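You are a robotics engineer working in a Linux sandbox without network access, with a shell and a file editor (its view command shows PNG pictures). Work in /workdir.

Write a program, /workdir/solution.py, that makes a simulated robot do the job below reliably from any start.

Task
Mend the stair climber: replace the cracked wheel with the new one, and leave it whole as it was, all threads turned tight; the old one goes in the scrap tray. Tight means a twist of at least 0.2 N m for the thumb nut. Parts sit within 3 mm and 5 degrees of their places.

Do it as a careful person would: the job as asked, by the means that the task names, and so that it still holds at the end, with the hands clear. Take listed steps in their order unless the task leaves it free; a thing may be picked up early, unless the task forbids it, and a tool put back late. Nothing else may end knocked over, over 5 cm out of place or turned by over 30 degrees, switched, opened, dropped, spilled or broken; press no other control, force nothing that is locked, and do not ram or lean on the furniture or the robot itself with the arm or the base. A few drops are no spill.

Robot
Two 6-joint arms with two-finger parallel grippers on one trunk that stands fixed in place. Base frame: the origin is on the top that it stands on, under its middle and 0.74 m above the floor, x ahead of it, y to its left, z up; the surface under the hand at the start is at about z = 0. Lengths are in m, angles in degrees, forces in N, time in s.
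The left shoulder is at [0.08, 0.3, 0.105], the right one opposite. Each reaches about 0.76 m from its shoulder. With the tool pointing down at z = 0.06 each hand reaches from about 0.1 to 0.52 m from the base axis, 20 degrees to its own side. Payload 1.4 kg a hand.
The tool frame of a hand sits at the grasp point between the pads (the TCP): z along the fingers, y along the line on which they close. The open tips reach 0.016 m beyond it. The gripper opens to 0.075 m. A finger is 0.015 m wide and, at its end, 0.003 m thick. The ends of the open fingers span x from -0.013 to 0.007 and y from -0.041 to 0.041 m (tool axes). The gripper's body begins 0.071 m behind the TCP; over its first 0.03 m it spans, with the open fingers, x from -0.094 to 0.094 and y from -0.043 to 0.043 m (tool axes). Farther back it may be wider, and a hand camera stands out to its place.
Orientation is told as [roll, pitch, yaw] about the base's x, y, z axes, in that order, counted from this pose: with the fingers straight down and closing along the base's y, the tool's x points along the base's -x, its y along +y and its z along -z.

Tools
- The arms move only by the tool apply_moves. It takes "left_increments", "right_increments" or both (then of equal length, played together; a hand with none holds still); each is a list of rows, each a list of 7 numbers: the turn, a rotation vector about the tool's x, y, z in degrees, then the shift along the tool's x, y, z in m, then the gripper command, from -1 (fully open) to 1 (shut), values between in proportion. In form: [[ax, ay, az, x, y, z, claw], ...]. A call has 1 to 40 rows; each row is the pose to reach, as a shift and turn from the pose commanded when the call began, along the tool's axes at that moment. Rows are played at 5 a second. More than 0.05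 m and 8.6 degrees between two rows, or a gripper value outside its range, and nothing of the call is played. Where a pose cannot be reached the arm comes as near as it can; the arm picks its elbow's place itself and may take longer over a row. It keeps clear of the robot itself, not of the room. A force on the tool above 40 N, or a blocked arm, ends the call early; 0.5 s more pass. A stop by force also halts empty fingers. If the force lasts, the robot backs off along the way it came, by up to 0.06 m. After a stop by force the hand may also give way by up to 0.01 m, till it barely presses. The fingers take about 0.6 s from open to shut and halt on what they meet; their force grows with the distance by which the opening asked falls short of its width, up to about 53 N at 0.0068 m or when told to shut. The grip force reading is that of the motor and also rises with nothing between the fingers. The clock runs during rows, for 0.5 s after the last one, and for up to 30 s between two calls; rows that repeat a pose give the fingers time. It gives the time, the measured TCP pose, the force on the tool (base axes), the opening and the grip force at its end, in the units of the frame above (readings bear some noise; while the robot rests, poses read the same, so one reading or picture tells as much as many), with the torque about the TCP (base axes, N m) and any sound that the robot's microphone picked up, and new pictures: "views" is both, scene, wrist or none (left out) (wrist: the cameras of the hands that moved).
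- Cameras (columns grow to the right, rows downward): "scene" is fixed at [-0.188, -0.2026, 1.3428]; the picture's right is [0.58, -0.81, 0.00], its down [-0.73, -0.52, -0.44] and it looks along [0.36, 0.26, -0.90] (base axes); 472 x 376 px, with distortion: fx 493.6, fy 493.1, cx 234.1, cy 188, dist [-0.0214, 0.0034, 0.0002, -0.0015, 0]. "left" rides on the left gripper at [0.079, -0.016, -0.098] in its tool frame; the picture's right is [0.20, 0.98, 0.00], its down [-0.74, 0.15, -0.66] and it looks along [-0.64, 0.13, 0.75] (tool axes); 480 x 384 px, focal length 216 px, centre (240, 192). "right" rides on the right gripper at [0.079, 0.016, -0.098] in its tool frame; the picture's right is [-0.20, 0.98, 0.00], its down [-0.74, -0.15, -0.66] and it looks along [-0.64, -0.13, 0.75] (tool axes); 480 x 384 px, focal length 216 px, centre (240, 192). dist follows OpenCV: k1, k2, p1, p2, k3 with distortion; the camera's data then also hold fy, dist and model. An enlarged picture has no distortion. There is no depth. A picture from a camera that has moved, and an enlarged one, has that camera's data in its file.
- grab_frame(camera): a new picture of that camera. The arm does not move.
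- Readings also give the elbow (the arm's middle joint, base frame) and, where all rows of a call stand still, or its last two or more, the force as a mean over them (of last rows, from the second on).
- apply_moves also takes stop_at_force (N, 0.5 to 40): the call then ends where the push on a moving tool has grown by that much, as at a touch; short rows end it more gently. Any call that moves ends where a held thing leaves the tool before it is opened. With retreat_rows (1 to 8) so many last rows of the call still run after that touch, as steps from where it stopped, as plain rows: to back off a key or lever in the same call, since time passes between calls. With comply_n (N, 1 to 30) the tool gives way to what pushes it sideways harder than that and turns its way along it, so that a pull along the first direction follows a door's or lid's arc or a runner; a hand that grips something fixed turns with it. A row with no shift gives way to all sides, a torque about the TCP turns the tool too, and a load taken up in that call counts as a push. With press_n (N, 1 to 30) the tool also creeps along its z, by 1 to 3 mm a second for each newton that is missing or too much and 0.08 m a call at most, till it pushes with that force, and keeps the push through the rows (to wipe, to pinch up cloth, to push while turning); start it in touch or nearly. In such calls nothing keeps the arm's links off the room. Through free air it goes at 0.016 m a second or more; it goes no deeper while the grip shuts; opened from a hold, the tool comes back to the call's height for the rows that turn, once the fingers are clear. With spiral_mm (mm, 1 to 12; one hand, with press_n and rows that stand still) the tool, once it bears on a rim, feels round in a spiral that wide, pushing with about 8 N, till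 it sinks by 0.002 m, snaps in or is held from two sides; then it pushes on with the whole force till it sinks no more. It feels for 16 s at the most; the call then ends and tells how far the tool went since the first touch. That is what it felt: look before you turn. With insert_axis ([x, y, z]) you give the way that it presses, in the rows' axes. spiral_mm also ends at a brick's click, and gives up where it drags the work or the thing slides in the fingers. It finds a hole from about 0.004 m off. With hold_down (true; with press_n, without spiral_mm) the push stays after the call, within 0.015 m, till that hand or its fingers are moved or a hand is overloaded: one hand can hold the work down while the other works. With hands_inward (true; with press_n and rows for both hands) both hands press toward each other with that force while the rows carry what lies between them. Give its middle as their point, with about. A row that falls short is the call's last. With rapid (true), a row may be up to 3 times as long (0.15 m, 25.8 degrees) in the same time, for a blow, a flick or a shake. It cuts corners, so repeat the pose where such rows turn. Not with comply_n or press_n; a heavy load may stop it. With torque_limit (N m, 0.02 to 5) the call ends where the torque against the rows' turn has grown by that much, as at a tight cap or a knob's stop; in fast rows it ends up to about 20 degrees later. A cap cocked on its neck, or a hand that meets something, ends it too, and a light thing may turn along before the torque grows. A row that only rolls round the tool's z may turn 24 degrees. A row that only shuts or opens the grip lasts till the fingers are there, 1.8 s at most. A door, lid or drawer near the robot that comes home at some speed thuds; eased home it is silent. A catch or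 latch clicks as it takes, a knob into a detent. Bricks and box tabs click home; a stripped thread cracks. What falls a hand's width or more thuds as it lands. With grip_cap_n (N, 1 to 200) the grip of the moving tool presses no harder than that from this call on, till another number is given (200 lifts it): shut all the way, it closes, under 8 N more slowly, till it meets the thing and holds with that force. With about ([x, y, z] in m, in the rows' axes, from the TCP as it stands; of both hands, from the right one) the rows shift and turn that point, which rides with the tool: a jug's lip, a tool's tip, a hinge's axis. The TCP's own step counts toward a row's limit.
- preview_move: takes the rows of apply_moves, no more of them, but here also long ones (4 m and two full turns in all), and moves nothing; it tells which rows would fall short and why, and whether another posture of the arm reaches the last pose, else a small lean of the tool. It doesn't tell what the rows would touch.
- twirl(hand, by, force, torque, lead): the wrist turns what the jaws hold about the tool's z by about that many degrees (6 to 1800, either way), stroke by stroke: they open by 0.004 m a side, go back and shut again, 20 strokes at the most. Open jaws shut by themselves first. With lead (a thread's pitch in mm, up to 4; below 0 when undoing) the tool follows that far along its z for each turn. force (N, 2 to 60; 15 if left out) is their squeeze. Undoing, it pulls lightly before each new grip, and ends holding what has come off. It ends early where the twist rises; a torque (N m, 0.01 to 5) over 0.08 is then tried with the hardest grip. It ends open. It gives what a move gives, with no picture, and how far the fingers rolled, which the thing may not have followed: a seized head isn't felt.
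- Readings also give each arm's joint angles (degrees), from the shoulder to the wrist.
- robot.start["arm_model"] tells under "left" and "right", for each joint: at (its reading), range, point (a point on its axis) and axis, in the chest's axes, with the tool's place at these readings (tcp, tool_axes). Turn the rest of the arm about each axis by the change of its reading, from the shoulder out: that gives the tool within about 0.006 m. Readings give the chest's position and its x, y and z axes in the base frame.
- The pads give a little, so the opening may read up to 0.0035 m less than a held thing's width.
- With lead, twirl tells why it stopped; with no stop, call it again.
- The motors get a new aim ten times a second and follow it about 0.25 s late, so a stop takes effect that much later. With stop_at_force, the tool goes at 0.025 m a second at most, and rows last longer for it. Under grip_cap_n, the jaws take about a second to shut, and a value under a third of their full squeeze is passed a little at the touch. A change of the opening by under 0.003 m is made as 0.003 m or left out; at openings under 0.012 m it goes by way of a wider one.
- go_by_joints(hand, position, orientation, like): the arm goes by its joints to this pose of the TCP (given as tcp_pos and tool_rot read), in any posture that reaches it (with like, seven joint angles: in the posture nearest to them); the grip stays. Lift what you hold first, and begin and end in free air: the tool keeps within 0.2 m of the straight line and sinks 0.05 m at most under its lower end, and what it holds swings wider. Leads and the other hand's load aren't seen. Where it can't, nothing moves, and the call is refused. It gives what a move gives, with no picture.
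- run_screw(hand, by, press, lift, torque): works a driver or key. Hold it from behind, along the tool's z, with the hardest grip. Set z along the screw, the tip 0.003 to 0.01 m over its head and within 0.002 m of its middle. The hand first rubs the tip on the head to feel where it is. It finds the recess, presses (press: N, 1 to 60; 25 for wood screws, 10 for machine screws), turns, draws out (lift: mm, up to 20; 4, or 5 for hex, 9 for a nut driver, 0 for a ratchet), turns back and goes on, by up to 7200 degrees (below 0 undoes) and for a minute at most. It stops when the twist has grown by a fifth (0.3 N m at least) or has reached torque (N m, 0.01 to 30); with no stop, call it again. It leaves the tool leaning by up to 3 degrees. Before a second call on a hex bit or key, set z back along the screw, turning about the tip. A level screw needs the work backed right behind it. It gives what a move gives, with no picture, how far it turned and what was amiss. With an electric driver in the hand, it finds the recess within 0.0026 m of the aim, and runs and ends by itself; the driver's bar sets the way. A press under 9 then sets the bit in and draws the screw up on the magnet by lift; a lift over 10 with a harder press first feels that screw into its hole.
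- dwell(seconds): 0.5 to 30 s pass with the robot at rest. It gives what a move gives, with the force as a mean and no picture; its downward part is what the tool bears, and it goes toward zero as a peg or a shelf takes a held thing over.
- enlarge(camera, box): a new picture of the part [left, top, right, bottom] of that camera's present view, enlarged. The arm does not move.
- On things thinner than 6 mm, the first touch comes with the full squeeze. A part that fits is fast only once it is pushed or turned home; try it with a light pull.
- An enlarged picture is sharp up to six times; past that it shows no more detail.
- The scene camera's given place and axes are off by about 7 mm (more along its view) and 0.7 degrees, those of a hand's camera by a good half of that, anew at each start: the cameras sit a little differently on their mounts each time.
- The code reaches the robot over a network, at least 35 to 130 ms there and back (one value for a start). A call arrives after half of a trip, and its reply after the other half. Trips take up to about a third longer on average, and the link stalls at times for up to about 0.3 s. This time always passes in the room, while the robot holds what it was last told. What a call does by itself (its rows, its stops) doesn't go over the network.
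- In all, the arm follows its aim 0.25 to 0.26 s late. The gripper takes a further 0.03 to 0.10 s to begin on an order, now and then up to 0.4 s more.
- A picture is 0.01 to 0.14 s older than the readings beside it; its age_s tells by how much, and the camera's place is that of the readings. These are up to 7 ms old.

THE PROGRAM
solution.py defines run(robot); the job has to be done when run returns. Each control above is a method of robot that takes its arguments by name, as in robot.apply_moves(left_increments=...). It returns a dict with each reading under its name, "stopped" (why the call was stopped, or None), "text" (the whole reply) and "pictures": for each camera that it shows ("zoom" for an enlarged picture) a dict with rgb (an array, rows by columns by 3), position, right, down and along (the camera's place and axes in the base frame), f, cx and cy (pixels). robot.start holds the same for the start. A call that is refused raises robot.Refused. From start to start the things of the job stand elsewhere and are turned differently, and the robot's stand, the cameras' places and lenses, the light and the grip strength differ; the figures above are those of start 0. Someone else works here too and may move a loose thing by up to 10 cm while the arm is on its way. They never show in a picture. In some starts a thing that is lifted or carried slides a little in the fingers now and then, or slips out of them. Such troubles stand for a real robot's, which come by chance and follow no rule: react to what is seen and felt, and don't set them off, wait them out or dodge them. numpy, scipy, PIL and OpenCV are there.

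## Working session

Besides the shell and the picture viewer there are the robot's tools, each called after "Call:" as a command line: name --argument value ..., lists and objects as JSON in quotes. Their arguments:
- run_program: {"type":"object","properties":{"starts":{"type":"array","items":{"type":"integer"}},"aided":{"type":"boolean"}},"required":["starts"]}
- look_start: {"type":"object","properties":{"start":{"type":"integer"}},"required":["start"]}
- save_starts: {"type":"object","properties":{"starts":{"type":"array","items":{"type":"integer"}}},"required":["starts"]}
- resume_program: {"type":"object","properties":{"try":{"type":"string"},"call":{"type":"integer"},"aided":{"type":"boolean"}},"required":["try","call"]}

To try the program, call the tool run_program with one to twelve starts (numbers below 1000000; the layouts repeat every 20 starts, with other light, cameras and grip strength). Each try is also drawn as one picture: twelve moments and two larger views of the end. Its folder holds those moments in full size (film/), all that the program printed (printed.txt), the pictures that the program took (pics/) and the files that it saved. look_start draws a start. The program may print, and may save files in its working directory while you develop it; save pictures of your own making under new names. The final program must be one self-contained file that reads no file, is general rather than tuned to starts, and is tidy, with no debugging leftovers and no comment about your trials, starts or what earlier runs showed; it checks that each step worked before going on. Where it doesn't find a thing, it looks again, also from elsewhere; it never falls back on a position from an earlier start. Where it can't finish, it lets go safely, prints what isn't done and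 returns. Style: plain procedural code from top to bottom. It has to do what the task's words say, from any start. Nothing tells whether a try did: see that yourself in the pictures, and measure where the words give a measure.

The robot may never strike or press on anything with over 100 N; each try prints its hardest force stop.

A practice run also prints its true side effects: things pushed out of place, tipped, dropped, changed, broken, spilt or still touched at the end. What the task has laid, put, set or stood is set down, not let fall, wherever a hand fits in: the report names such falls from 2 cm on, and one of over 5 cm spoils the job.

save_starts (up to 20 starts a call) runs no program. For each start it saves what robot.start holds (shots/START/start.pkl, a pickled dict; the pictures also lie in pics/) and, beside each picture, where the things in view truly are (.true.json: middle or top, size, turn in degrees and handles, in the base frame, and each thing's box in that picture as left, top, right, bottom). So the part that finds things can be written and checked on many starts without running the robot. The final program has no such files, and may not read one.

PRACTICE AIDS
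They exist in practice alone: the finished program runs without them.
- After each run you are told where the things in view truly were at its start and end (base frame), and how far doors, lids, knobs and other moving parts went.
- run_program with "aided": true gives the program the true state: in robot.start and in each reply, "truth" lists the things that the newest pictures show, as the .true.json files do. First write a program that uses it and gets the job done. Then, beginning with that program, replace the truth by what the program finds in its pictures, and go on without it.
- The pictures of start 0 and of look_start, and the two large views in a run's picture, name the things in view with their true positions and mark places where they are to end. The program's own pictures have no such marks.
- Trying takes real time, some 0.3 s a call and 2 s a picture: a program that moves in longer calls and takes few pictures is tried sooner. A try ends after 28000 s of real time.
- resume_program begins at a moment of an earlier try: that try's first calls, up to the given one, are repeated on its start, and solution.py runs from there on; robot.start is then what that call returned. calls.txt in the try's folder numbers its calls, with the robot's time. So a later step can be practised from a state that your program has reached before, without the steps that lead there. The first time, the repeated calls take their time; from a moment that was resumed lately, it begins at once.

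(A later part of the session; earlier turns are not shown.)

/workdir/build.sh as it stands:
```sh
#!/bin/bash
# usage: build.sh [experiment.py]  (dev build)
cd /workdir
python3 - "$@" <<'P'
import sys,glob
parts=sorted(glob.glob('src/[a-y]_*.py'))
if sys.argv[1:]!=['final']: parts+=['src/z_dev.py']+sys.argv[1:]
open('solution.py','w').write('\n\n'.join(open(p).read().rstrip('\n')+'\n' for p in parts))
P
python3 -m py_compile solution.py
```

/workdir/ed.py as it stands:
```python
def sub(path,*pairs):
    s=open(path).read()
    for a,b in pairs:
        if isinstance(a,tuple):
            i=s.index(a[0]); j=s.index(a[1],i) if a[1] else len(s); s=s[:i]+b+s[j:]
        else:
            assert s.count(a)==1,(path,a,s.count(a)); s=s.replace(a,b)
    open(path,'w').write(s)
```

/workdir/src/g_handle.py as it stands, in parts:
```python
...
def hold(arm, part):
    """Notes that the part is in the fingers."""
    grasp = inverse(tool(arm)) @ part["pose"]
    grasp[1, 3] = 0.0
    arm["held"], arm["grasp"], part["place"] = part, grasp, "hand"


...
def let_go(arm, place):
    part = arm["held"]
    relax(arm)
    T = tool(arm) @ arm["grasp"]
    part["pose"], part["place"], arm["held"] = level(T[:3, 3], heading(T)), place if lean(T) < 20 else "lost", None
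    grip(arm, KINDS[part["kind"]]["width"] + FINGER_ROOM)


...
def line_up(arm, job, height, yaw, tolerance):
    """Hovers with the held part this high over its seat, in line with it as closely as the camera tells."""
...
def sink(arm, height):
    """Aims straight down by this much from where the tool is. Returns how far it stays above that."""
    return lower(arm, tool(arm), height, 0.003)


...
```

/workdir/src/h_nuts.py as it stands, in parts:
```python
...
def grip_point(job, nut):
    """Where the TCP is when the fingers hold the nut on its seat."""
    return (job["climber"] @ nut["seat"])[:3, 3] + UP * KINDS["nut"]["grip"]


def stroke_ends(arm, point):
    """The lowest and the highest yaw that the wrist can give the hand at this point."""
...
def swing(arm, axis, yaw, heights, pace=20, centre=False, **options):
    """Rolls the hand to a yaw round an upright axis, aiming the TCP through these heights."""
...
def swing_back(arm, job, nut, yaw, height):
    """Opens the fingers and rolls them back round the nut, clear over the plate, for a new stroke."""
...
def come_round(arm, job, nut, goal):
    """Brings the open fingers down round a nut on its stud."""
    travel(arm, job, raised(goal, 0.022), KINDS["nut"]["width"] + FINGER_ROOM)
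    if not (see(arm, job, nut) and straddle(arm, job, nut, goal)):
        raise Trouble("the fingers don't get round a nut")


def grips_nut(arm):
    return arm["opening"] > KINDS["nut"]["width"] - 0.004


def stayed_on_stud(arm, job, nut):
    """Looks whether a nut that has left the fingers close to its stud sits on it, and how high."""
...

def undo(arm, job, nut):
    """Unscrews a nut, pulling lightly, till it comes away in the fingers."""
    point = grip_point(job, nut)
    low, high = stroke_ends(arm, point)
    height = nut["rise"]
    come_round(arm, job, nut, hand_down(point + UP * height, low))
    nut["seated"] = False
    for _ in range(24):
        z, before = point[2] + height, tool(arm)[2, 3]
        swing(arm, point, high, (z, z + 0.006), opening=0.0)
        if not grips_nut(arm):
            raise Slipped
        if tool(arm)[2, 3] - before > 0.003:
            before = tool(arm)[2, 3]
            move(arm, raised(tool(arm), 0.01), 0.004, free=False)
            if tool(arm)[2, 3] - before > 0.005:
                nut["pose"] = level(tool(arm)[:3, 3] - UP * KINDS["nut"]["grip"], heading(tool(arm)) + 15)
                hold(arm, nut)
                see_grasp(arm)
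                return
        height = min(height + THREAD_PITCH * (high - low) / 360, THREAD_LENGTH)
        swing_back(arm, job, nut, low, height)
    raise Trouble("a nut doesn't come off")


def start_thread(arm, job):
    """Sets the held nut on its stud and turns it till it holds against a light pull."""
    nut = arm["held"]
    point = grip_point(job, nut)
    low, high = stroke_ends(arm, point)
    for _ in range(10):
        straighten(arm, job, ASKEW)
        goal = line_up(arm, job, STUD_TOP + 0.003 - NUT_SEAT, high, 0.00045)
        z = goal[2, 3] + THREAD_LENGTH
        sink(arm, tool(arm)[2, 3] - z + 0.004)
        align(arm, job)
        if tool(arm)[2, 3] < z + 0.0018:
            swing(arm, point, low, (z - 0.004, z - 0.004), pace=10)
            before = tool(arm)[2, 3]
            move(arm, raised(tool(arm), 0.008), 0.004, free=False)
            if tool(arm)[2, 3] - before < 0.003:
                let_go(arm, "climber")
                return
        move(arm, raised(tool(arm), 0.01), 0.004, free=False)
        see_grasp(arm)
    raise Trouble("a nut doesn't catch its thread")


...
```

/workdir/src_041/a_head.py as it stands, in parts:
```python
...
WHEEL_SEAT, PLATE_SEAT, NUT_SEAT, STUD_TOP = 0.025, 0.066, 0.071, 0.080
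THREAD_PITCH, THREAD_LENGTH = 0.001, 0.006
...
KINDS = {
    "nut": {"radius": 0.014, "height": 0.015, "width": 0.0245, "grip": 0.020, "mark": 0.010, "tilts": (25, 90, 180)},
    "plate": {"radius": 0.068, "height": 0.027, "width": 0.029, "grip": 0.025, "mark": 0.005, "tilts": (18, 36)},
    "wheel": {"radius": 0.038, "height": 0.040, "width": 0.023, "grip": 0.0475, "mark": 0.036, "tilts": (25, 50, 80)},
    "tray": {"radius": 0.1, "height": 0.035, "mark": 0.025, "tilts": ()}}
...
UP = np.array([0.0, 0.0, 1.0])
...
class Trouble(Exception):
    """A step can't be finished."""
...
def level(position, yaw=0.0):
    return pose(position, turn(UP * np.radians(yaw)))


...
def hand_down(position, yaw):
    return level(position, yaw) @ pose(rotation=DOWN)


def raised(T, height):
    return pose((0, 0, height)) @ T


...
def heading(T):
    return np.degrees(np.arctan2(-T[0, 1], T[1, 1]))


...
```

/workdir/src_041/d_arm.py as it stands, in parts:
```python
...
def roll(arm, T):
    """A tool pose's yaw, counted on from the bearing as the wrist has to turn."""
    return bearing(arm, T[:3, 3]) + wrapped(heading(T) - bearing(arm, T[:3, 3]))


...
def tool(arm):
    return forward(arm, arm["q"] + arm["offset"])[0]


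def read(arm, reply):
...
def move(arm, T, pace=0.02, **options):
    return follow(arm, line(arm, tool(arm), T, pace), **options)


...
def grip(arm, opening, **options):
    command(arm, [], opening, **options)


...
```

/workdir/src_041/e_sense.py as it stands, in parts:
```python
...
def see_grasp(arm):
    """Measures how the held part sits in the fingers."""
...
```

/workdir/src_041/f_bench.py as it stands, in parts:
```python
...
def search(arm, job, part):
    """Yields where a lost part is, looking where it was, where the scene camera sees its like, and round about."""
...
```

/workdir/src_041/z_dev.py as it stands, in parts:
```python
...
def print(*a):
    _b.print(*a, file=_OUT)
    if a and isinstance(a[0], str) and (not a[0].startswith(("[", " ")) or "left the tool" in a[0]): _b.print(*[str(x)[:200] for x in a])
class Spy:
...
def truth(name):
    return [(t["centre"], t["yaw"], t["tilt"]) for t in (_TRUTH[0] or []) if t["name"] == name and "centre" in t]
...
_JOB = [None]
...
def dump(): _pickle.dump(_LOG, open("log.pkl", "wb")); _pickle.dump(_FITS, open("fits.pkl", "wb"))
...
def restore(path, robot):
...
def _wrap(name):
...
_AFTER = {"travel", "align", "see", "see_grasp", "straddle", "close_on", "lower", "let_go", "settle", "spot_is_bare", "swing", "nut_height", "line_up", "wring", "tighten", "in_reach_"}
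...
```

```bash
cd /workdir && for r in 045_start207 046_start202; do grep -v "fit \|fallen" runs/$r/log.txt | cut -c1-230 | head -24; echo; done
```

```text
[60 t6]   travel   | tcp [249.99 -41.72 120.59] yaw 79.0 lean 0.7 w 42.1 F [1.2, 1.5, 1.5] Mz 0.02 
[61 t7]   align  True off [-0.34  1.59 -1.52  2.87  0.36 -0.7 ] | tcp [256.92 -36.04 119.24] yaw 79.3 lean 0.6 w 42.1 F [1.2, 1.5, 1.5] Mz 0.02 
[62 t8]   nut_height nut 5.69 | tcp [256.92 -36.04 119.24] yaw 79.3 lean 0.6 w 42.1 F [1.2, 1.5, 1.5] Mz 0.02 
[62 t8] >> undo nut
[63 t14]   travel   | tcp [248.75 -41.37 116.08] yaw -63.5 lean 1.0 w 42.1 F [0.8, 0.3, 1.4] Mz 0.02 
[64 t15]   align  True off [ 0.31  0.77 -0.39  2.46  0.24  0.32] | tcp [243.97 -41.12 115.26] yaw -63.9 lean 0.9 w 42.1 F [0.8, 0.3, 1.4] Mz 0.02 
[64 t15]   see nut True | tcp [243.97 -41.12 115.26] yaw -63.9 lean 0.9 w 42.1 F [0.8, 0.3, 1.4] Mz 0.02 
[66 t20]   settle   | tcp [250.05 -40.48 113.77] yaw -62.4 lean 0.1 w 42.1 F [0.7, -0.3, 2.7] Mz 0.04 
[67 t21]   align  True off [ 0.26  0.66 -0.36  2.46  0.27  0.24] | tcp [250.19 -40.88 114.23] yaw -62.4 lean 0.0 w 42.1 F [0.7, -0.3, 2.7] Mz 0.04 
[67 t21]   see nut True | tcp [250.19 -40.88 114.23] yaw -62.4 lean 0.0 w 42.1 F [0.7, -0.3, 2.7] Mz 0.04 
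[69 t23]   align  True off [ 0.35  0.7  -0.4   2.49  0.34  0.35] | tcp [249.29 -41.58  97.28] yaw -62.3 lean 0.1 w 42.1 F [0.7, -0.2, 1.1] Mz -0.02 
[69 t23]   see nut True | tcp [249.29 -41.58  97.28] yaw -62.3 lean 0.1 w 42.1 F [0.7, -0.2, 1.1] Mz -0.02 
[69 t23]   straddle nut True | tcp [249.29 -41.58  97.28] yaw -62.3 lean 0.1 w 42.1 F [0.7, -0.2, 1.1] Mz -0.02 
[70 t29]   swing   | tcp [250.74 -38.79 103.42] yaw 169.2 lean 0.2 w 24.6 F [0.9, 3.3, 1.8] Mz -0.01 TRUE [('thumb nut', (0.261, -0.037, 0.089), -131.0, 0)]
[72 t32]   see_grasp  True g [ 0.3  -0.06 20.11] tilt [0.41 0.03] | tcp [249.68 -39.06 113.37] yaw 169.5 lean 0.1 w 24.6 F [-0.6, -0.1, -1.9] Mz -0.02 TRUE [('thumb nut', (0.261, -0.038, 0.099), -131.0, 0)]
[72 t32] >> park 
   [73 preview_move] every row is in reach
[74 t38]   travel   | tcp [164.39 -37.08  71.19] yaw 158.2 lean 0.5 w 24.6 F [0.5, 0.4, 1.7] Mz 0.02 TRUE [('thumb nut', (0.179, -0.037, 0.056), -142.0, 1)]
[75 t39]   spot_is_bare  True | tcp [164.39 -37.08  71.19] yaw 158.2 lean 0.5 w 24.6 F [0.5, 0.4, 1.7] Mz 0.02 
[75 t39] >> set_down 
[76 t39]   see_grasp  True g [ 0.24 -0.07 20.17] tilt [0.52 0.03] | tcp [164.39 -37.08  71.19] yaw 158.2 lean 0.5 w 24.6 F [0.5, 0.4, 1.7] Mz 0.02 
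[77 t42]   travel   | tcp [164.34 -39.67  34.45] yaw 157.9 lean 0.5 w 24.6 F [-0.4, 0.4, 1.3] Mz -0.03 TRUE [('thumb nut', (0.178, -0.039, 0.02), -142.0, 1)]
[78 t44]   lower  6.98 | tcp [164.33 -40.03  22.08] yaw 158.1 lean 0.7 w 24.6 F [-1.4, 0.0, 8.9] Mz -0.01 TRUE [('thumb nut', (0.178, -0.04, 0.008), -142.0, 1)]
[80 t47]   let_go   | tcp [164.54 -40.22  22.99] yaw 158.0 lean 0.8 w 42.7 F [0.4, 1.3, 0.1] Mz -0.01 TRUE [('thumb nut', (0.178, -0.04, 0.008), -142.0, 0)]

[109 t8]   travel   | tcp [ 312.24 -138.08  116.81] yaw 51.1 lean 0.2 w 42.1 F [0.2, 1.8, 1.6] Mz 0.06 
[110 t9]   align  True off [ 0.04  0.29 -0.58  0.54  1.07 -0.25] | tcp [ 312.06 -136.61  117.72] yaw 51.4 lean 0.2 w 42.1 F [0.2, 1.8, 1.6] Mz 0.06 
[111 t10]   nut_height nut 5.74 | tcp [ 312.06 -136.61  117.72] yaw 51.4 lean 0.2 w 42.1 F [0.2, 1.8, 1.6] Mz 0.06 
[111 t10] >> undo nut
[112 t16]   travel   | tcp [ 309.22 -140.8   115.4 ] yaw -83.9 lean 1.0 w 42.1 F [-0.9, 1.1, 0.0] Mz 0.05 
[113 t17]   align  True off [-0.46  0.75 -1.19  0.34  0.74 -0.83] | tcp [ 313.04 -140.7   116.27] yaw -83.8 lean 0.6 w 42.1 F [-0.9, 1.1, 0.0] Mz 0.05 
[113 t17]   see nut True | tcp [ 313.04 -140.7   116.27] yaw -83.8 lean 0.6 w 42.1 F [-0.9, 1.1, 0.0] Mz 0.05 TRUE [('thumb nut', (0.376, -0.266, 0.008), -113.0, 0)]
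[115 t22]   settle   | tcp [ 313.89 -138.64  112.4 ] yaw -85.3 lean 0.3 w 42.1 F [0.4, -0.4, 1.5] Mz 0.03 
[116 t23]   align  True off [-0.79  0.65 -1.07  0.21  0.69 -0.81] | tcp [ 314.8  -139.94  112.4 ] yaw -85.7 lean 0.2 w 42.1 F [0.4, -0.4, 1.5] Mz 0.03 
[116 t23]   see nut True | tcp [ 314.8  -139.94  112.4 ] yaw -85.7 lean 0.2 w 42.1 F [0.4, -0.4, 1.5] Mz 0.03 
[118 t26]   align  True off [-0.84  0.64 -1.08  0.33  0.88 -0.69] | tcp [ 310.78 -138.35   97.2 ] yaw -83.6 lean 0.4 w 42.1 F [0.1, 0.0, 2.2] Mz 0.0 
[118 t26]   see nut True | tcp [ 310.78 -138.35   97.2 ] yaw -83.6 lean 0.4 w 42.1 F [0.1, 0.0, 2.2] Mz 0.0 
[118 t26]   straddle nut True | tcp [ 310.78 -138.35   97.2 ] yaw -83.6 lean 0.4 w 42.1 F [0.1, 0.0, 2.2] Mz 0.0 
[119 t31]   swing   | tcp [ 321.05 -139.64  105.36] yaw 147.3 lean 1.8 w 24.0 F [2.8, 1.3, -0.4] Mz -0.04 TRUE [('thumb nut', (0.304, -0.133, 0.091), 68.0, 1)]
[121 t35]   see_grasp  False g [-0.45  0.   19.99] tilt [ 1.28 -0.64] | tcp [ 320.66 -141.3   116.36] yaw 147.6 lean 1.4 w 24.0 F [0.2, -1.4, -1.3] Mz 0.02 TRUE [('thumb nut', (0.303, -0.134, 0.102), 69.0, 1)]
[121 t35] >> park 
   [122 preview_move] every row is in reach
[123 t40]   travel   | tcp [ 227.25 -158.03   69.14] yaw 100.2 lean 1.1 w 24.0 F [1.1, 0.1, 0.7] Mz 0.05 TRUE [('thumb nut', (0.218, -0.148, 0.055), 21.0, 1)]
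[124 t41]   spot_is_bare  True | tcp [ 227.25 -158.03   69.14] yaw 100.2 lean 1.1 w 24.0 F [1.1, 0.1, 0.7] Mz 0.05 
[124 t41] >> set_down 
[125 t42]   see_grasp  True g [-12.69   0.12  19.51] tilt [ 1.98 -0.66] | tcp [ 227.25 -158.03   69.14] yaw 100.2 lean 1.1 w 24.0 F [1.1, 0.1, 0.7] Mz 0.05 
[126 t44]   travel   | tcp [ 225.6  -159.49   35.54] yaw 99.9 lean 1.1 w 24.0 F [-0.5, -0.3, 1.0] Mz 0.02 TRUE [('thumb nut', (0.217, -0.15, 0.021), 21.0, 1)]
[127 t47]   lower  6.14 | tcp [ 225.85 -161.62   21.14] yaw 99.9 lean 1.5 w 24.0 F [-1.8, 0.9, 9.6] Mz -0.04 TRUE [('thumb nut', (0.216, -0.152, 0.008), 21.0, 1)]
[129 t50]   let_go   | tcp [ 225.34 -161.4    21.85] yaw 100.0 lean 1.5 w 41.9 F [0.4, 1.9, -0.6] Mz -0.01 TRUE [('thumb nut', (0.216, -0.152, 0.008), 22.0, 0)]
```

```bash
cd /workdir && cat > t.py <<'P'
import glob,re,numpy as np
rows=[]
for f in sorted(glob.glob('runs/0[234]*/log.txt')):
    L=[l for l in open(f) if ' fit ' not in l and 'fallen' not in l]
    i=0
    while i<len(L):
        if '>> undo' in L[i]:
            j=i+1; sw=[]
            while j<len(L) and '>> ' not in L[j]:
                if ' swing ' in L[j]:
                    m=re.search(r'yaw (\S+) lean \S+ w (\S+)',L[j]); t=re.findall(r"'thumb nut', \(([^)]*)\), (\S+), (\d+)\)",L[j])
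                    t=[x for x in t if float(x[0].split(',')[2])>0.07]
                    sw.append((float(m[1]),float(m[2]),t[-1] if t else None))
                j+=1
            gs=[l for l in L[i:j+8] if 'see_grasp' in l]
            if len(sw)>=3 and gs and sw[-1][2]:
                prev=next((s[2] for s in sw[-2::-1] if s[2]),None)
                g=[float(x) for x in re.findall(r'-?\d+\.\d*',gs[min(1,len(gs)-1)].split(' g ')[1])[:3]]
                lag=((float(sw[-1][2][1])-float(prev[1]))-(sw[-1][0]-sw[-2][0])+180)%360-180
                rows.append((f[5:-8],(len(sw)+1)//2,g[0],lag,prev[0].split(',')[2],'False' in gs[0]))
            i=j
        else: i+=1
print(len(rows)); a=np.array([(r[1],r[2],r[3]) for r in rows])
print('strokes',np.unique(a[:,0],return_counts=True)); print('x pct',np.percentile(a[:,1],[0,2,10,50,90,98,100])); print('lag pct',np.percentile(a[:,2],[0,2,10,50,90,98,100]))
for r in rows:
    if abs(r[2])>4 or abs(r[3])>20 or r[5]: print(r)
P
python3 t.py
```

```text
175
strokes (array([10., 11.]), array([169,   6]))
x pct [-3.27   -2.3896 -1.888  -0.6     0.55    0.9964  1.85  ]
lag pct [-2.8   -0.752 -0.1    0.6    1.4    1.7    1.9  ]
```

```bash
cd /workdir && awk '$1>=56 && $1<=97 {printf "%s:%s:%s ", $1,$2,substr($4,1,3)}' runs/041_start207/calls.txt; echo; cat > exp/x.py <<'P'
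def run(robot):
    robot = Spy(robot)
    st = restore("/workdir/runs/042_start202/ck_107.pkl", robot)
    job, arm = st["job"], st["arm"]; _JOB[0] = job
    for p in job["parts"]: p["rise"] = 0.0
    nut = job["nuts"][2]; nut["seated"] = False
    read(arm, robot.start); arm["aim"] = arm["q"]; arm["claw"] = 1.0
    point = grip_point(job, nut); low, high = stroke_ends(arm, point)
    def tn(tag):
        robot.grab_frame(camera="right")
        T = tool(arm); r = arm["reply"]
        print("R", tag, [t for t in truth("thumb nut") if t[0][2] > 0.06], "tcp", T[:3, 3] * 1000, "yaw %.0f w %.1f" % (roll(arm, T), arm["opening"] * 1000), r["right_force"], r["right_moment"])
    try:
        nut["place"] = "lost"; stayed_on_stud(arm, job, nut); nut["place"] = "climber"
        for k in range(5):
            come_round(arm, job, nut, hand_down(point + UP * 0.0057, low))
            z = point[2] + 0.0057
            if k in (0, 2):
                grip(arm, 0.0); tn("gripped")
                for j in range(1, 7):
                    swing(arm, point, low + (high - low) * j / 6, (z + 0.001 * (j - 1), z + 0.001 * j)); tn("piece %d" % j)
            else:
                tn("open"); swing(arm, point, high, (z, z + 0.006), opening=0.0); tn("stroke")
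            if not grips_nut(arm):
                nut["place"] = "lost"
                if not stayed_on_stud(arm, job, nut): break
                nut["place"] = "climber"; continue
            move(arm, raised(tool(arm), 0.01), 0.004, free=False)
            nut["pose"] = level(tool(arm)[:3, 3] - UP * KINDS["nut"]["grip"], heading(tool(arm)) + 15); hold(arm, nut); see_grasp(arm); see_grasp(arm)
            print("R grasp", arm["grasp"][:3, 3] * 1000)
            goal = line_up(arm, job, STUD_TOP + 0.003 - NUT_SEAT, high, 0.00045)
            sink(arm, tool(arm)[2, 3] - goal[2, 3] - THREAD_LENGTH + 0.003)
            let_go(arm, "climber"); move(arm, raised(tool(arm), 0.025), 0.006)
    except (Trouble, Slipped) as t: print("Stopped:", repr(t))
    finally: dump()
P
./build.sh exp/x.py
```

```text
56:113.3:app 57:113.3:enl 58:115.1:app 59:122.1:app 60:122.2:enl 61:124.8:app 62:127.4:app 63:127.4:enl 64:129.5:app 65:129.5:enl 66:133.3:app 67:137.1:app 68:137.2:enl 69:141.0:app 70:144.8:app 71:144.9:enl 72:148.7:app 73:152.5:app 74:152.5:enl 75:156.4:app 76:160.2:app 77:160.2:enl 78:164.0:app 79:167.8:app 80:167.9:enl 81:171.7:app 82:175.5:app 83:175.5:enl 84:179.4:app 85:183.3:app 86:183.4:enl 87:187.2:app 88:191.0:app 89:191.2:enl 90:195.0:app 91:198.8:app 92:198.8:enl 93:202.7:app 94:206.7:app 95:206.7:enl 96:209.8:app 97:211.0:app 
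```

Call:
resume_program --try "041_start202" --call 145 --aided true

```text
start 202: the program ran to its end; ended at 496 s after 124 calls; force stops 0; side effects: none; picture: runs/047_start202/film.png
truly, at the start (base frame, m): wheel middle [0.256, -0.244, 0.02], turned -130.0 degrees; wheel middle [0.389, -0.09, 0.045], turned -90.0 degrees; wheel middle [0.308, -0.043, 0.045], turned -90.0 degrees; star plate middle [0.348, -0.09, 0.08], turned -90.0 degrees; thumb nut middle [0.389, -0.09, 0.078], turned -90.0 degrees; thumb nut middle [0.308, -0.043, 0.078], turned -90.0 degrees; thumb nut middle [0.308, -0.137, 0.078], turned -90.0 degrees; cracked wheel middle [0.308, -0.137, 0.045], turned -90.0 degrees; scrap tray top [0.33, -0.425, 0.004], turned -90.0 degrees; scrap tray middle [0.33, -0.425, 0.018], turned -90.0 degrees; stock carton middle [0.475, 0.475, 0.025], turned -91.0 degrees; stock carton middle [0.285, 0.475, 0.025], turned -89.0 degrees; leaflet middle [0.611, -0.163, 0.133], turned -94.0 degrees; stock carton middle [0.665, 0.475, 0.025], turned -89.0 degrees; stock carton middle [0.475, -0.655, 0.025], turned -89.0 degrees; stock carton middle [0.285, -0.655, 0.025], turned -91.0 degrees
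truly, at the end (base frame, m): wheel middle [0.256, -0.244, 0.02], turned -130.0 degrees; wheel middle [0.389, -0.09, 0.045], turned -90.0 degrees; wheel middle [0.308, -0.043, 0.045], turned -90.0 degrees; star plate middle [0.348, -0.09, 0.08], turned -90.0 degrees; thumb nut middle [0.212, 0.023, 0.008], turned -70.0 degrees; thumb nut middle [0.376, -0.266, 0.008], turned -113.0 degrees; thumb nut middle [0.308, -0.137, 0.084], turned -155.0 degrees; cracked wheel middle [0.308, -0.137, 0.045], turned -90.0 degrees; stock carton middle [0.475, 0.475, 0.025], turned -91.0 degrees; stock carton middle [0.285, 0.475, 0.025], turned -89.0 degrees; leaflet middle [0.611, -0.163, 0.133], turned -94.0 degrees; scrap tray middle [0.33, -0.425, 0.018], turned -90.0 degrees; stock carton middle [0.665, 0.475, 0.025], turned -89.0 degrees
4.6 [2.2, 1.8, 1.4] [0.0, 0.02, -0.07]
R grasp [ 0.63  0.06 18.34]
R open [([0.308, -0.137, 0.084], -155.0, 0)] tcp [ 311.66 -138.38   95.8 ] yaw -83 w 42.7 [0.5, -0.5, 1.7] [0.0, 0.05, 0.08]
   [168 apply_moves] right joints allow a turn about the tool's z of: [120.0, -120.0] | stopped in row 8 (right hand): the held thing left the tool; the commanded pose is now the measured one
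R stroke [([0.308, -0.137, 0.084], -155.0, 0)] tcp [ 333.84 -138.42   97.9 ] yaw 32 w 0.0 [0.7, -0.5, 0.0] [0.0, 0.07, 0.03]
R gripped [([0.308, -0.137, 0.084], -156.0, 0)] tcp [ 311.71 -138.39   94.65] yaw -83 w 24.3 [2.0, -1.5, 5.0] [0.12, 0.39, 0.06]
R piece 1 [([0.308, -0.137, 0.084], -155.0, 0)] tcp [ 315.81 -144.45   94.94] yaw -50 w 24.0 [-3.0, -2.4, -1.3] [-0.04, -0.17, -0.76]
   [191 apply_moves] right joints allow a turn about the tool's z of: [80.0, -160.0] | stopped in row 5 (right hand): the held thing left the tool; the commanded pose is now the measured one
R piece 2 [([0.308, -0.137, 0.084], -163.0, 0)] tcp [ 332.45 -144.63   95.56] yaw -7 w 0.0 [1.0, -0.5, -0.4] [-0.01, 0.05, -0.01]
R piece 3 [([0.308, -0.137, 0.084], -163.0, 0)] tcp [ 330.06 -129.47   97.89] yaw 32 w 0.0 [-2.0, -0.6, -1.7] [-0.05, 0.02, -0.03]
R piece 4 [([0.308, -0.137, 0.084], -155.0, 0)] tcp [ 320.09 -119.59   98.86] yaw 71 w 0.0 [2.2, 2.2, 1.3] [0.02, 0.01, -0.01]
R piece 5 [([0.308, -0.137, 0.084], -155.0, 0)] tcp [ 305.05 -118.83  100.48] yaw 109 w 0.0 [2.7, 1.4, 0.7] [-0.06, 0.02, -0.03]
R piece 6 [([0.308, -0.137, 0.084], -155.0, 0)] tcp [ 294.98 -129.21  103.05] yaw 148 w 0.0 [2.4, 1.9, 1.2] [0.0, 0.04, -0.02]
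R open [([0.308, -0.137, 0.084], -155.0, 0)] tcp [ 312.47 -138.25   95.82] yaw -83 w 42.2 [0.0, -0.8, 1.3] [0.04, 0.07, 0.02]
   [212 apply_moves] right joints allow a turn about the tool's z of: [110.0, -130.0] | stopped in row 8 (right hand): the held thing left the tool; the commanded pose is now the measured one
R stroke [([0.308, -0.137, 0.084], -155.0, 0)] tcp [ 333.69 -139.3    97.17] yaw 29 w 0.0 [-0.6, -0.4, 0.3] [0.02, -0.01, 0.05]
R open [([0.308, -0.137, 0.084], -155.0, 0)] tcp [ 310.42 -139.64   96.11] yaw -83 w 42.4 [-0.3, -0.6, 1.5] [-0.04, 0.03, 0.03]
   [226 apply_moves] right joints allow a turn about the tool's z of: [110.0, -130.0] | stopped in row 8 (right hand): the held thing left the tool; the commanded pose is now the measured one
R stroke [([0.308, -0.137, 0.084], -155.0, 0)] tcp [ 334.27 -138.67   97.52] yaw 27 w 0.0 [0.4, -0.9, 0.1] [0.01, -0.02, 0.07]
```

```bash
cd /workdir && grep "^R\|let_go\|lower" runs/047_start202/log.txt | cut -c1-220 | head -16
```

```text
R gripped [([0.308, -0.137, 0.084], 44.0, 0)] tcp [ 312.03 -138.78   96.28] yaw -83 w 24.3 [-0.2, -0.9, 2.0] [0.06, -0.04, -0.19]
R piece 1 [([0.308, -0.137, 0.084], 44.0, 0)] tcp [ 312.97 -140.13   96.09] yaw -51 w 24.6 [-4.8, -1.4, -2.9] [-0.1, -0.32, -1.13]
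R piece 2 [([0.308, -0.137, 0.084], 44.0, 0)] tcp [ 313.64 -140.36   96.09] yaw -12 w 24.8 [-4.6, -1.2, -4.8] [0.13, -0.2, -0.83]
R piece 3 [([0.306, -0.138, 0.089], 88.0, 1)] tcp [ 313.31 -140.32  100.27] yaw 32 w 24.8 [-3.5, -3.3, -1.8] [0.02, 0.0, -0.07]
R piece 4 [([0.307, -0.138, 0.088], 127.0, 1)] tcp [ 315.28 -138.69   99.6 ] yaw 71 w 24.8 [4.1, 1.8, 0.5] [-0.04, 0.0, -0.02]
R piece 5 [([0.307, -0.138, 0.089], 166.0, 2)] tcp [ 314.92 -137.34  101.11] yaw 109 w 24.6 [3.7, 1.4, 1.7] [-0.03, 0.03, -0.04]
R piece 6 [([0.308, -0.138, 0.09], -155.0, 1)] tcp [ 315.22 -137.03  103.13] yaw 148 w 24.6 [2.2, 1.8, 1.4] [0.0, 0.02, -0.07]
R grasp [ 0.63  0.06 18.34]
[156 t92]   lower  3.25 | tcp [ 311.19 -138.53   95.57] yaw 148.5 lean 1.2 w 24.6 F [-0.1, 0.8, 7.3] Mz -0.03 TRUE [('thumb nut', (0.308, -0.137, 0.084), -155.0, 0)]
[158 t95]   let_go   | tcp [ 311.56 -139.45   96.26] yaw 148.3 lean 1.3 w 42.7 F [0.5, 0.2, 0.1] Mz 0.0 
R open [([0.308, -0.137, 0.084], -155.0, 0)] tcp [ 311.66 -138.38   95.8 ] yaw -83 w 42.7 [0.5, -0.5, 1.7] [0.0, 0.05, 0.08]
R stroke [([0.308, -0.137, 0.084], -155.0, 0)] tcp [ 333.84 -138.42   97.9 ] yaw 32 w 0.0 [0.7, -0.5, 0.0] [0.0, 0.07, 0.03]
R gripped [([0.308, -0.137, 0.084], -156.0, 0)] tcp [ 311.71 -138.39   94.65] yaw -83 w 24.3 [2.0, -1.5, 5.0] [0.12, 0.39, 0.06]
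R piece 1 [([0.308, -0.137, 0.084], -155.0, 0)] tcp [ 315.81 -144.45   94.94] yaw -50 w 24.0 [-3.0, -2.4, -1.3] [-0.04, -0.17, -0.76]
R piece 2 [([0.308, -0.137, 0.084], -163.0, 0)] tcp [ 332.45 -144.63   95.56] yaw -7 w 0.0 [1.0, -0.5, -0.4] [-0.01, 0.05, -0.01]
R piece 3 [([0.308, -0.137, 0.084], -163.0, 0)] tcp [ 330.06 -129.47   97.89] yaw 32 w 0.0 [-2.0, -0.6, -1.7] [-0.05, 0.02, -0.03]
```

```bash
cd /workdir && python3 - <<'P'
from ed import sub
sub('src/h_nuts.py',
(('def undo(arm, job, nut):','def start_thread'),'''def rises(arm, pull):
    """Shuts the fingers on a nut and aims this much higher. Returns how far the hand follows."""
    before = tool(arm)[2, 3]
    move(arm, raised(tool(arm), pull), 0.004, free=False, opening=0.0)
    return tool(arm)[2, 3] - before


def undo(arm, job, nut):
    """Unscrews a nut, pulling lightly, till it comes away in the fingers."""
    point, height = grip_point(job, nut), nut["rise"]
    low, high = stroke_ends(arm, point)
    come_round(arm, job, nut, hand_down(point + UP * height, low))
    nut["seated"] = False
    for _ in range(24):
        z, before = point[2] + height, tool(arm)[2, 3]
        height = min(height + THREAD_PITCH * (high - low) / 360, THREAD_LENGTH)
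        ending = height > THREAD_LENGTH - 0.0005
        if not ending:
            swing(arm, point, high, (z, z + 0.006), opening=0.0)
        elif rises(arm, 0.007) < 0.004:
            # At the end of its thread a nut binds, unless it is already being pulled.
            swing(arm, point, high, (z + 0.007, z + 0.007), torque_limit=0.3)
        free = (ending or tool(arm)[2, 3] > before + 0.003) and grips_nut(arm) and rises(arm, 0.01) > 0.005
        if not grips_nut(arm):
            raise Slipped
        if free:
            nut["pose"] = level(tool(arm)[:3, 3] - UP * KINDS["nut"]["grip"], heading(tool(arm)) + 15)
            hold(arm, nut)
            see_grasp(arm)
            return
        swing_back(arm, job, nut, low, height)
    raise Trouble("a nut doesn't come off")


'''),
('''            before = tool(arm)[2, 3]
            move(arm, raised(tool(arm), 0.008), 0.004, free=False)
            if tool(arm)[2, 3] - before < 0.003:
''','''            if rises(arm, 0.008) < 0.003:
'''))
P
cat > exp/x.py <<'P'
_wrap("rises"); _AFTER.add("rises")
def run(robot):
    robot = Spy(robot)
    st = restore("/workdir/runs/042_start202/ck_107.pkl", robot)
    job, arm = st["job"], st["arm"]; _JOB[0] = job
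    for p in job["parts"]: p["rise"] = 0.0
    nut = job["nuts"][2]; nut["seated"] = False
    read(arm, robot.start); arm["aim"] = arm["q"]; arm["claw"] = 1.0
    point = grip_point(job, nut); low, high = stroke_ends(arm, point)
    try:
        nut["place"] = "lost"; stayed_on_stud(arm, job, nut); nut["place"] = "climber"
        for angle in (0, 0, 8, 15, 30, 60, 120, 200, 225, 0):
            undo(arm, job, nut); see_grasp(arm)
            print("R grasp", arm["grasp"][:3, 3] * 1000, "next", angle)
            goal = line_up(arm, job, STUD_TOP + 0.003 - NUT_SEAT, high, 0.00045)
            z = goal[2, 3] + THREAD_LENGTH
            sink(arm, tool(arm)[2, 3] - z + 0.004)
            if angle: swing(arm, point, high - angle, (z - 0.004, z - 0.004), pace=10)
            let_go(arm, "lost"); stayed_on_stud(arm, job, nut); nut["place"] = "climber"
    except (Trouble, Slipped) as t: print("Stopped:", repr(t))
    finally: dump()
P
./build.sh exp/x.py
```

```text
(no output)
```

Call:
resume_program --try "041_start202" --call 145 --aided true

```text
start 202: the program ran to its end; ended at 597 s after 157 calls; force stops 0; side effects: none; picture: runs/048_start202/film.png
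truly, at the start (base frame, m): wheel middle [0.256, -0.244, 0.02], turned -130.0 degrees; wheel middle [0.389, -0.09, 0.045], turned -90.0 degrees; wheel middle [0.308, -0.043, 0.045], turned -90.0 degrees; star plate middle [0.348, -0.09, 0.08], turned -90.0 degrees; thumb nut middle [0.389, -0.09, 0.078], turned -90.0 degrees; thumb nut middle [0.308, -0.043, 0.078], turned -90.0 degrees; thumb nut middle [0.308, -0.137, 0.078], turned -90.0 degrees; cracked wheel middle [0.308, -0.137, 0.045], turned -90.0 degrees; scrap tray top [0.33, -0.425, 0.004], turned -90.0 degrees; scrap tray middle [0.33, -0.425, 0.018], turned -90.0 degrees; stock carton middle [0.475, 0.475, 0.025], turned -91.0 degrees; stock carton middle [0.285, 0.475, 0.025], turned -89.0 degrees; leaflet middle [0.611, -0.163, 0.133], turned -94.0 degrees; stock carton middle [0.665, 0.475, 0.025], turned -89.0 degrees; stock carton middle [0.475, -0.655, 0.025], turned -89.0 degrees; stock carton middle [0.285, -0.655, 0.025], turned -91.0 degrees
truly, at the end (base frame, m): wheel middle [0.256, -0.244, 0.02], turned -130.0 degrees; wheel middle [0.389, -0.09, 0.045], turned -90.0 degrees; wheel middle [0.308, -0.043, 0.045], turned -90.0 degrees; star plate middle [0.348, -0.09, 0.08], turned -90.0 degrees; thumb nut middle [0.212, 0.023, 0.008], turned -70.0 degrees; thumb nut middle [0.376, -0.266, 0.008], turned -113.0 degrees; thumb nut middle [0.185, -0.063, 0.008], turned -87.0 degrees; cracked wheel middle [0.308, -0.137, 0.045], turned -90.0 degrees; scrap tray top [0.33, -0.425, 0.004], turned -90.0 degrees; stock carton middle [0.475, 0.475, 0.025], turned -91.0 degrees; stock carton middle [0.285, 0.475, 0.025], turned -89.0 degrees; leaflet middle [0.611, -0.163, 0.133], turned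 -94.0 degrees; scrap tray middle [0.33, -0.425, 0.018], turned -90.0 degrees; stock carton middle [0.665, 0.475, 0.025], turned -89.0 degrees
R grasp [ 0.18  0.22 21.08] next 0
R grasp [ 0.79  0.19 20.07] next 0
R grasp [ 0.46  0.23 17.96] next 8
Stopped: Slipped()
```

```bash
cd /workdir && grep "^R\|rises\|swing\|nut_height\|stopped\|Stopped" runs/048_start202/log.txt | cut -c1-200
```

```text
[111 t11]   nut_height nut 5.79 | tcp [ 311.06 -136.88  116.83] yaw 51.5 lean 0.3 w 42.1 F [0.6, 2.2, 1.7] Mz 0.07 
[119 t32]   rises  7.91 | tcp [ 312.58 -138.69  106.28] yaw -83.6 lean 0.1 w 24.3 F [0.1, -1.1, -1.5] Mz 0.01 
[120 t35]   rises  9.91 | tcp [ 311.97 -140.03  116.19] yaw -83.7 lean 0.6 w 24.3 F [-0.4, -1.8, -1.9] Mz 0.02 
R grasp [ 0.18  0.22 21.08] next 0
[137 t85]   nut_height nut 5.92 | tcp [ 310.22 -138.43  116.8 ] yaw 148.1 lean 0.1 w 42.4 F [-1.5, 1.0, 1.6] Mz -0.04 
[144 t104]   rises  8.51 | tcp [ 311.91 -140.59  105.64] yaw -83.7 lean 0.1 w 24.6 F [0.8, -0.2, -1.0] Mz -0.02 
[145 t107]   rises  9.11 | tcp [ 309.62 -142.09  114.74] yaw -83.8 lean 0.8 w 24.6 F [0.3, 0.3, -2.2] Mz 0.05 
R grasp [ 0.79  0.19 20.07] next 0
[186 t223]   nut_height nut 5.67 | tcp [ 312.11 -137.5   115.8 ] yaw 148.2 lean 0.1 w 42.7 F [0.1, 0.9, 1.7] Mz -0.02 
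[194 t247]   rises  5.69 | tcp [ 312.63 -139.08  102.82] yaw -83.7 lean 0.4 w 24.6 F [-0.3, 0.7, -3.1] Mz 0.0 
[195 t250]   rises  7.9 | tcp [ 310.55 -140.69  110.72] yaw -83.8 lean 1.2 w 24.6 F [-1.0, -0.1, -1.4] Mz -0.02 
R grasp [ 0.46  0.23 17.96] next 8
[232 t361]   swing   | tcp [ 312.3  -139.16   95.  ] yaw 140.6 lean 0.6 w 24.6 F [-3.5, -2.3, 2.6] Mz 0.07 TRUE [('thumb nut', (0.308, -0.137, 0.084), 12.0, 0)]
[238 t370]   nut_height nut 5.85 | tcp [ 313.16 -137.16  117.7 ] yaw 140.7 lean 0.5 w 42.6 F [0.4, 0.4, 2.4] Mz 0.0 
[246 t391]   rises  0.7 | tcp [ 311.12 -138.61   97.39] yaw -83.2 lean 0.3 w 24.5 F [-2.3, -0.3, -11.5] Mz -0.06 
   [247 apply_moves] right joints allow a turn about the tool's z of: [10.0, -230.0] | stopped in row 3 (right hand): the torque grew by the amount asked; the commanded pose is now the measured one
[247 t393]   swing  stopped in row 3 (right hand): the torque grew by the amount asked; the commanded pose is now the measured one | tcp [ 313.   -141.24   97.3 ] yaw -67.5 lean 2.2 w 24.5 F [2.7, 0.2
[248 t396]   rises  0.73 | tcp [ 312.26 -142.19   98.03] yaw -71.9 lean 2.5 w 24.5 F [0.4, 1.6, -8.6] Mz 0.07 
[249 t398]   swing   | tcp [ 311.38 -136.12   96.56] yaw -88.1 lean 0.8 w 42.6 F [3.3, 0.6, 2.6] Mz 0.03 TRUE [('thumb nut', (0.308, -0.137, 0.084), 7.0, 0)]
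[251 t401]   rises  0.32 | tcp [ 312.52 -136.3    96.14] yaw -90.3 lean 0.8 w 24.6 F [1.6, 2.6, -2.9] Mz 0.09 
[252 t409]   swing   | tcp [ 317.42 -139.05   98.44] yaw 144.4 lean 1.5 w 24.6 F [1.8, 2.6, 0.4] Mz -0.05 TRUE [('thumb nut', (0.307, -0.137, 0.087), -120.0, 1)]
[253 t412]   rises  2.8 | tcp [ 316.42 -139.87  101.24] yaw 141.7 lean 1.7 w 24.6 F [-1.0, 1.0, -1.6] Mz 0.04 
[254 t417]   swing   | tcp [ 311.12 -137.63   90.98] yaw -86.3 lean 0.7 w 42.6 F [2.3, 0.4, 1.1] Mz 0.04 TRUE [('thumb nut', (0.185, -0.063, 0.008), -87.0, 0)]
[264 t432]   rises  5.82 | tcp [ 311.91 -139.93  103.67] yaw -83.4 lean 0.3 w 0.0 F [-0.2, 0.1, -1.6] Mz 0.0 
Stopped: Slipped()
```

```bash
cd /workdir && grep "^\[24[6-9]\|^\[25[0-4]" runs/048_start202/log.txt | grep -v " fit " | cut -c1-330; cat > exp/x.py <<'P'
def run(robot):
    robot = Spy(robot)
    st = restore("/workdir/runs/042_start202/ck_107.pkl", robot)
    job, arm = st["job"], st["arm"]; _JOB[0] = job
    for p in job["parts"]: p["rise"] = 0.0
    nut = job["nuts"][2]; nut["seated"] = False
    read(arm, robot.start); arm["aim"] = arm["q"]; arm["claw"] = 1.0
    point = grip_point(job, nut); low, high = stroke_ends(arm, point)
    def tn(tag):
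        robot.grab_frame(camera="right")
        T = tool(arm); r = arm["reply"]
        print(" R", tag, [t for t in truth("thumb nut") if t[0][2] > 0.06], "z %.1f" % (T[2, 3] * 1000), "yaw %.1f w %.1f" % (roll(arm, T), arm["opening"] * 1000), "Fz", r["right_force"][2], "Mz", r["right_moment"][2])
    try:
        nut["place"] = "lost"; stayed_on_stud(arm, job, nut); nut["place"] = "climber"
        undo(arm, job, nut)
        for A, P, pace, pieces in ((20, 7, 6, 6), (8, 7, 6, 4), (20, 3, 6, 6), (60, 7, 20, 1), (8, 7, 20, 1), (60, 4, 20, 1), (60, 7, 6, 1), (20, 7, 20, 1), (120, 7, 20, 1)):
            y0 = 70
            goal = line_up(arm, job, STUD_TOP + 0.003 - NUT_SEAT, y0, 0.0006)
            z = goal[2, 3] + THREAD_LENGTH
            sink(arm, tool(arm)[2, 3] - z + 0.004); tn("on   %s" % ((A, P, pace),))
            swing(arm, point, y0 - A, (z - 0.004, z - 0.004), pace=10); tn("in")
            rises(arm, P / 1000); tn("pull")
            for j in range(1, pieces + 1):
                swing(arm, point, y0 - A + (A + (16 if pieces > 1 else 35)) * j / pieces, [z + P / 1000], pace=pace); tn("turn")
            rises(arm, 0.01); tn("test")
            see_grasp(arm); print(" R grasp", arm["grasp"][:3, 3] * 1000)
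            if tool(arm)[2, 3] < z + 0.005: break
    except (Trouble, Slipped) as t: print("Stopped:", repr(t))
    finally: dump()
P
./build.sh exp/x.py
```

```text
[246 t391]   rises  0.7 | tcp [ 311.12 -138.61   97.39] yaw -83.2 lean 0.3 w 24.5 F [-2.3, -0.3, -11.5] Mz -0.06 
[247 t393]   swing  stopped in row 3 (right hand): the torque grew by the amount asked; the commanded pose is now the measured one | tcp [ 313.   -141.24   97.3 ] yaw -67.5 lean 2.2 w 24.5 F [2.7, 0.2, 3.7] Mz 0.06 TRUE [('thumb nut', (0.308, -0.137, 0.084), 11.0, 0)]
[248 t396]   rises  0.73 | tcp [ 312.26 -142.19   98.03] yaw -71.9 lean 2.5 w 24.5 F [0.4, 1.6, -8.6] Mz 0.07 
[249 t398]   swing   | tcp [ 311.38 -136.12   96.56] yaw -88.1 lean 0.8 w 42.6 F [3.3, 0.6, 2.6] Mz 0.03 TRUE [('thumb nut', (0.308, -0.137, 0.084), 7.0, 0)]
[250 t399]   align  True off [-0.96  0.71 -0.97  0.14  0.73 -0.79] | tcp [ 312.02 -136.51   95.82] yaw -88.2 lean 0.7 w 42.6 F [3.3, 0.6, 2.6] Mz 0.03 
[251 t401]   rises  0.32 | tcp [ 312.52 -136.3    96.14] yaw -90.3 lean 0.8 w 24.6 F [1.6, 2.6, -2.9] Mz 0.09 
[252 t409]   swing   | tcp [ 317.42 -139.05   98.44] yaw 144.4 lean 1.5 w 24.6 F [1.8, 2.6, 0.4] Mz -0.05 TRUE [('thumb nut', (0.307, -0.137, 0.087), -120.0, 1)]
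[253 t412]   rises  2.8 | tcp [ 316.42 -139.87  101.24] yaw 141.7 lean 1.7 w 24.6 F [-1.0, 1.0, -1.6] Mz 0.04 
[254 t417]   swing   | tcp [ 311.12 -137.63   90.98] yaw -86.3 lean 0.7 w 42.6 F [2.3, 0.4, 1.1] Mz 0.04 TRUE [('thumb nut', (0.185, -0.063, 0.008), -87.0, 0)]
```

Call:
resume_program --try "041_start202" --call 145 --aided true

```text
start 202: the program ran to its end; ended at 652 s after 262 calls; force stops 0; side effects: sw nut is still touched; picture: runs/049_start202/film.png
truly, at the start (base frame, m): wheel middle [0.256, -0.244, 0.02], turned -130.0 degrees; wheel middle [0.389, -0.09, 0.045], turned -90.0 degrees; wheel middle [0.308, -0.043, 0.045], turned -90.0 degrees; star plate middle [0.348, -0.09, 0.08], turned -90.0 degrees; thumb nut middle [0.389, -0.09, 0.078], turned -90.0 degrees; thumb nut middle [0.308, -0.043, 0.078], turned -90.0 degrees; thumb nut middle [0.308, -0.137, 0.078], turned -90.0 degrees; cracked wheel middle [0.308, -0.137, 0.045], turned -90.0 degrees; scrap tray top [0.33, -0.425, 0.004], turned -90.0 degrees; scrap tray middle [0.33, -0.425, 0.018], turned -90.0 degrees; stock carton middle [0.475, 0.475, 0.025], turned -91.0 degrees; stock carton middle [0.285, 0.475, 0.025], turned -89.0 degrees; leaflet middle [0.611, -0.163, 0.133], turned -94.0 degrees; stock carton middle [0.665, 0.475, 0.025], turned -89.0 degrees; stock carton middle [0.475, -0.655, 0.025], turned -89.0 degrees; stock carton middle [0.285, -0.655, 0.025], turned -91.0 degrees
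truly, at the end (base frame, m): wheel middle [0.256, -0.244, 0.02], turned -130.0 degrees; wheel middle [0.389, -0.09, 0.045], turned -90.0 degrees; wheel middle [0.308, -0.043, 0.045], turned -90.0 degrees; star plate middle [0.348, -0.09, 0.08], turned -90.0 degrees; thumb nut middle [0.212, 0.023, 0.008], turned -70.0 degrees; thumb nut middle [0.312, -0.139, 0.098], turned -152.0 degrees; cracked wheel middle [0.308, -0.137, 0.045], turned -90.0 degrees; scrap tray top [0.33, -0.425, 0.004], turned -90.0 degrees; stock carton middle [0.475, 0.475, 0.025], turned -91.0 degrees; stock carton middle [0.285, 0.475, 0.025], turned -89.0 degrees; leaflet middle [0.611, -0.163, 0.133], turned -94.0 degrees; scrap tray middle [0.33, -0.425, 0.018], turned -90.0 degrees; stock carton middle [0.665, 0.475, 0.025], turned -89.0 degrees
```

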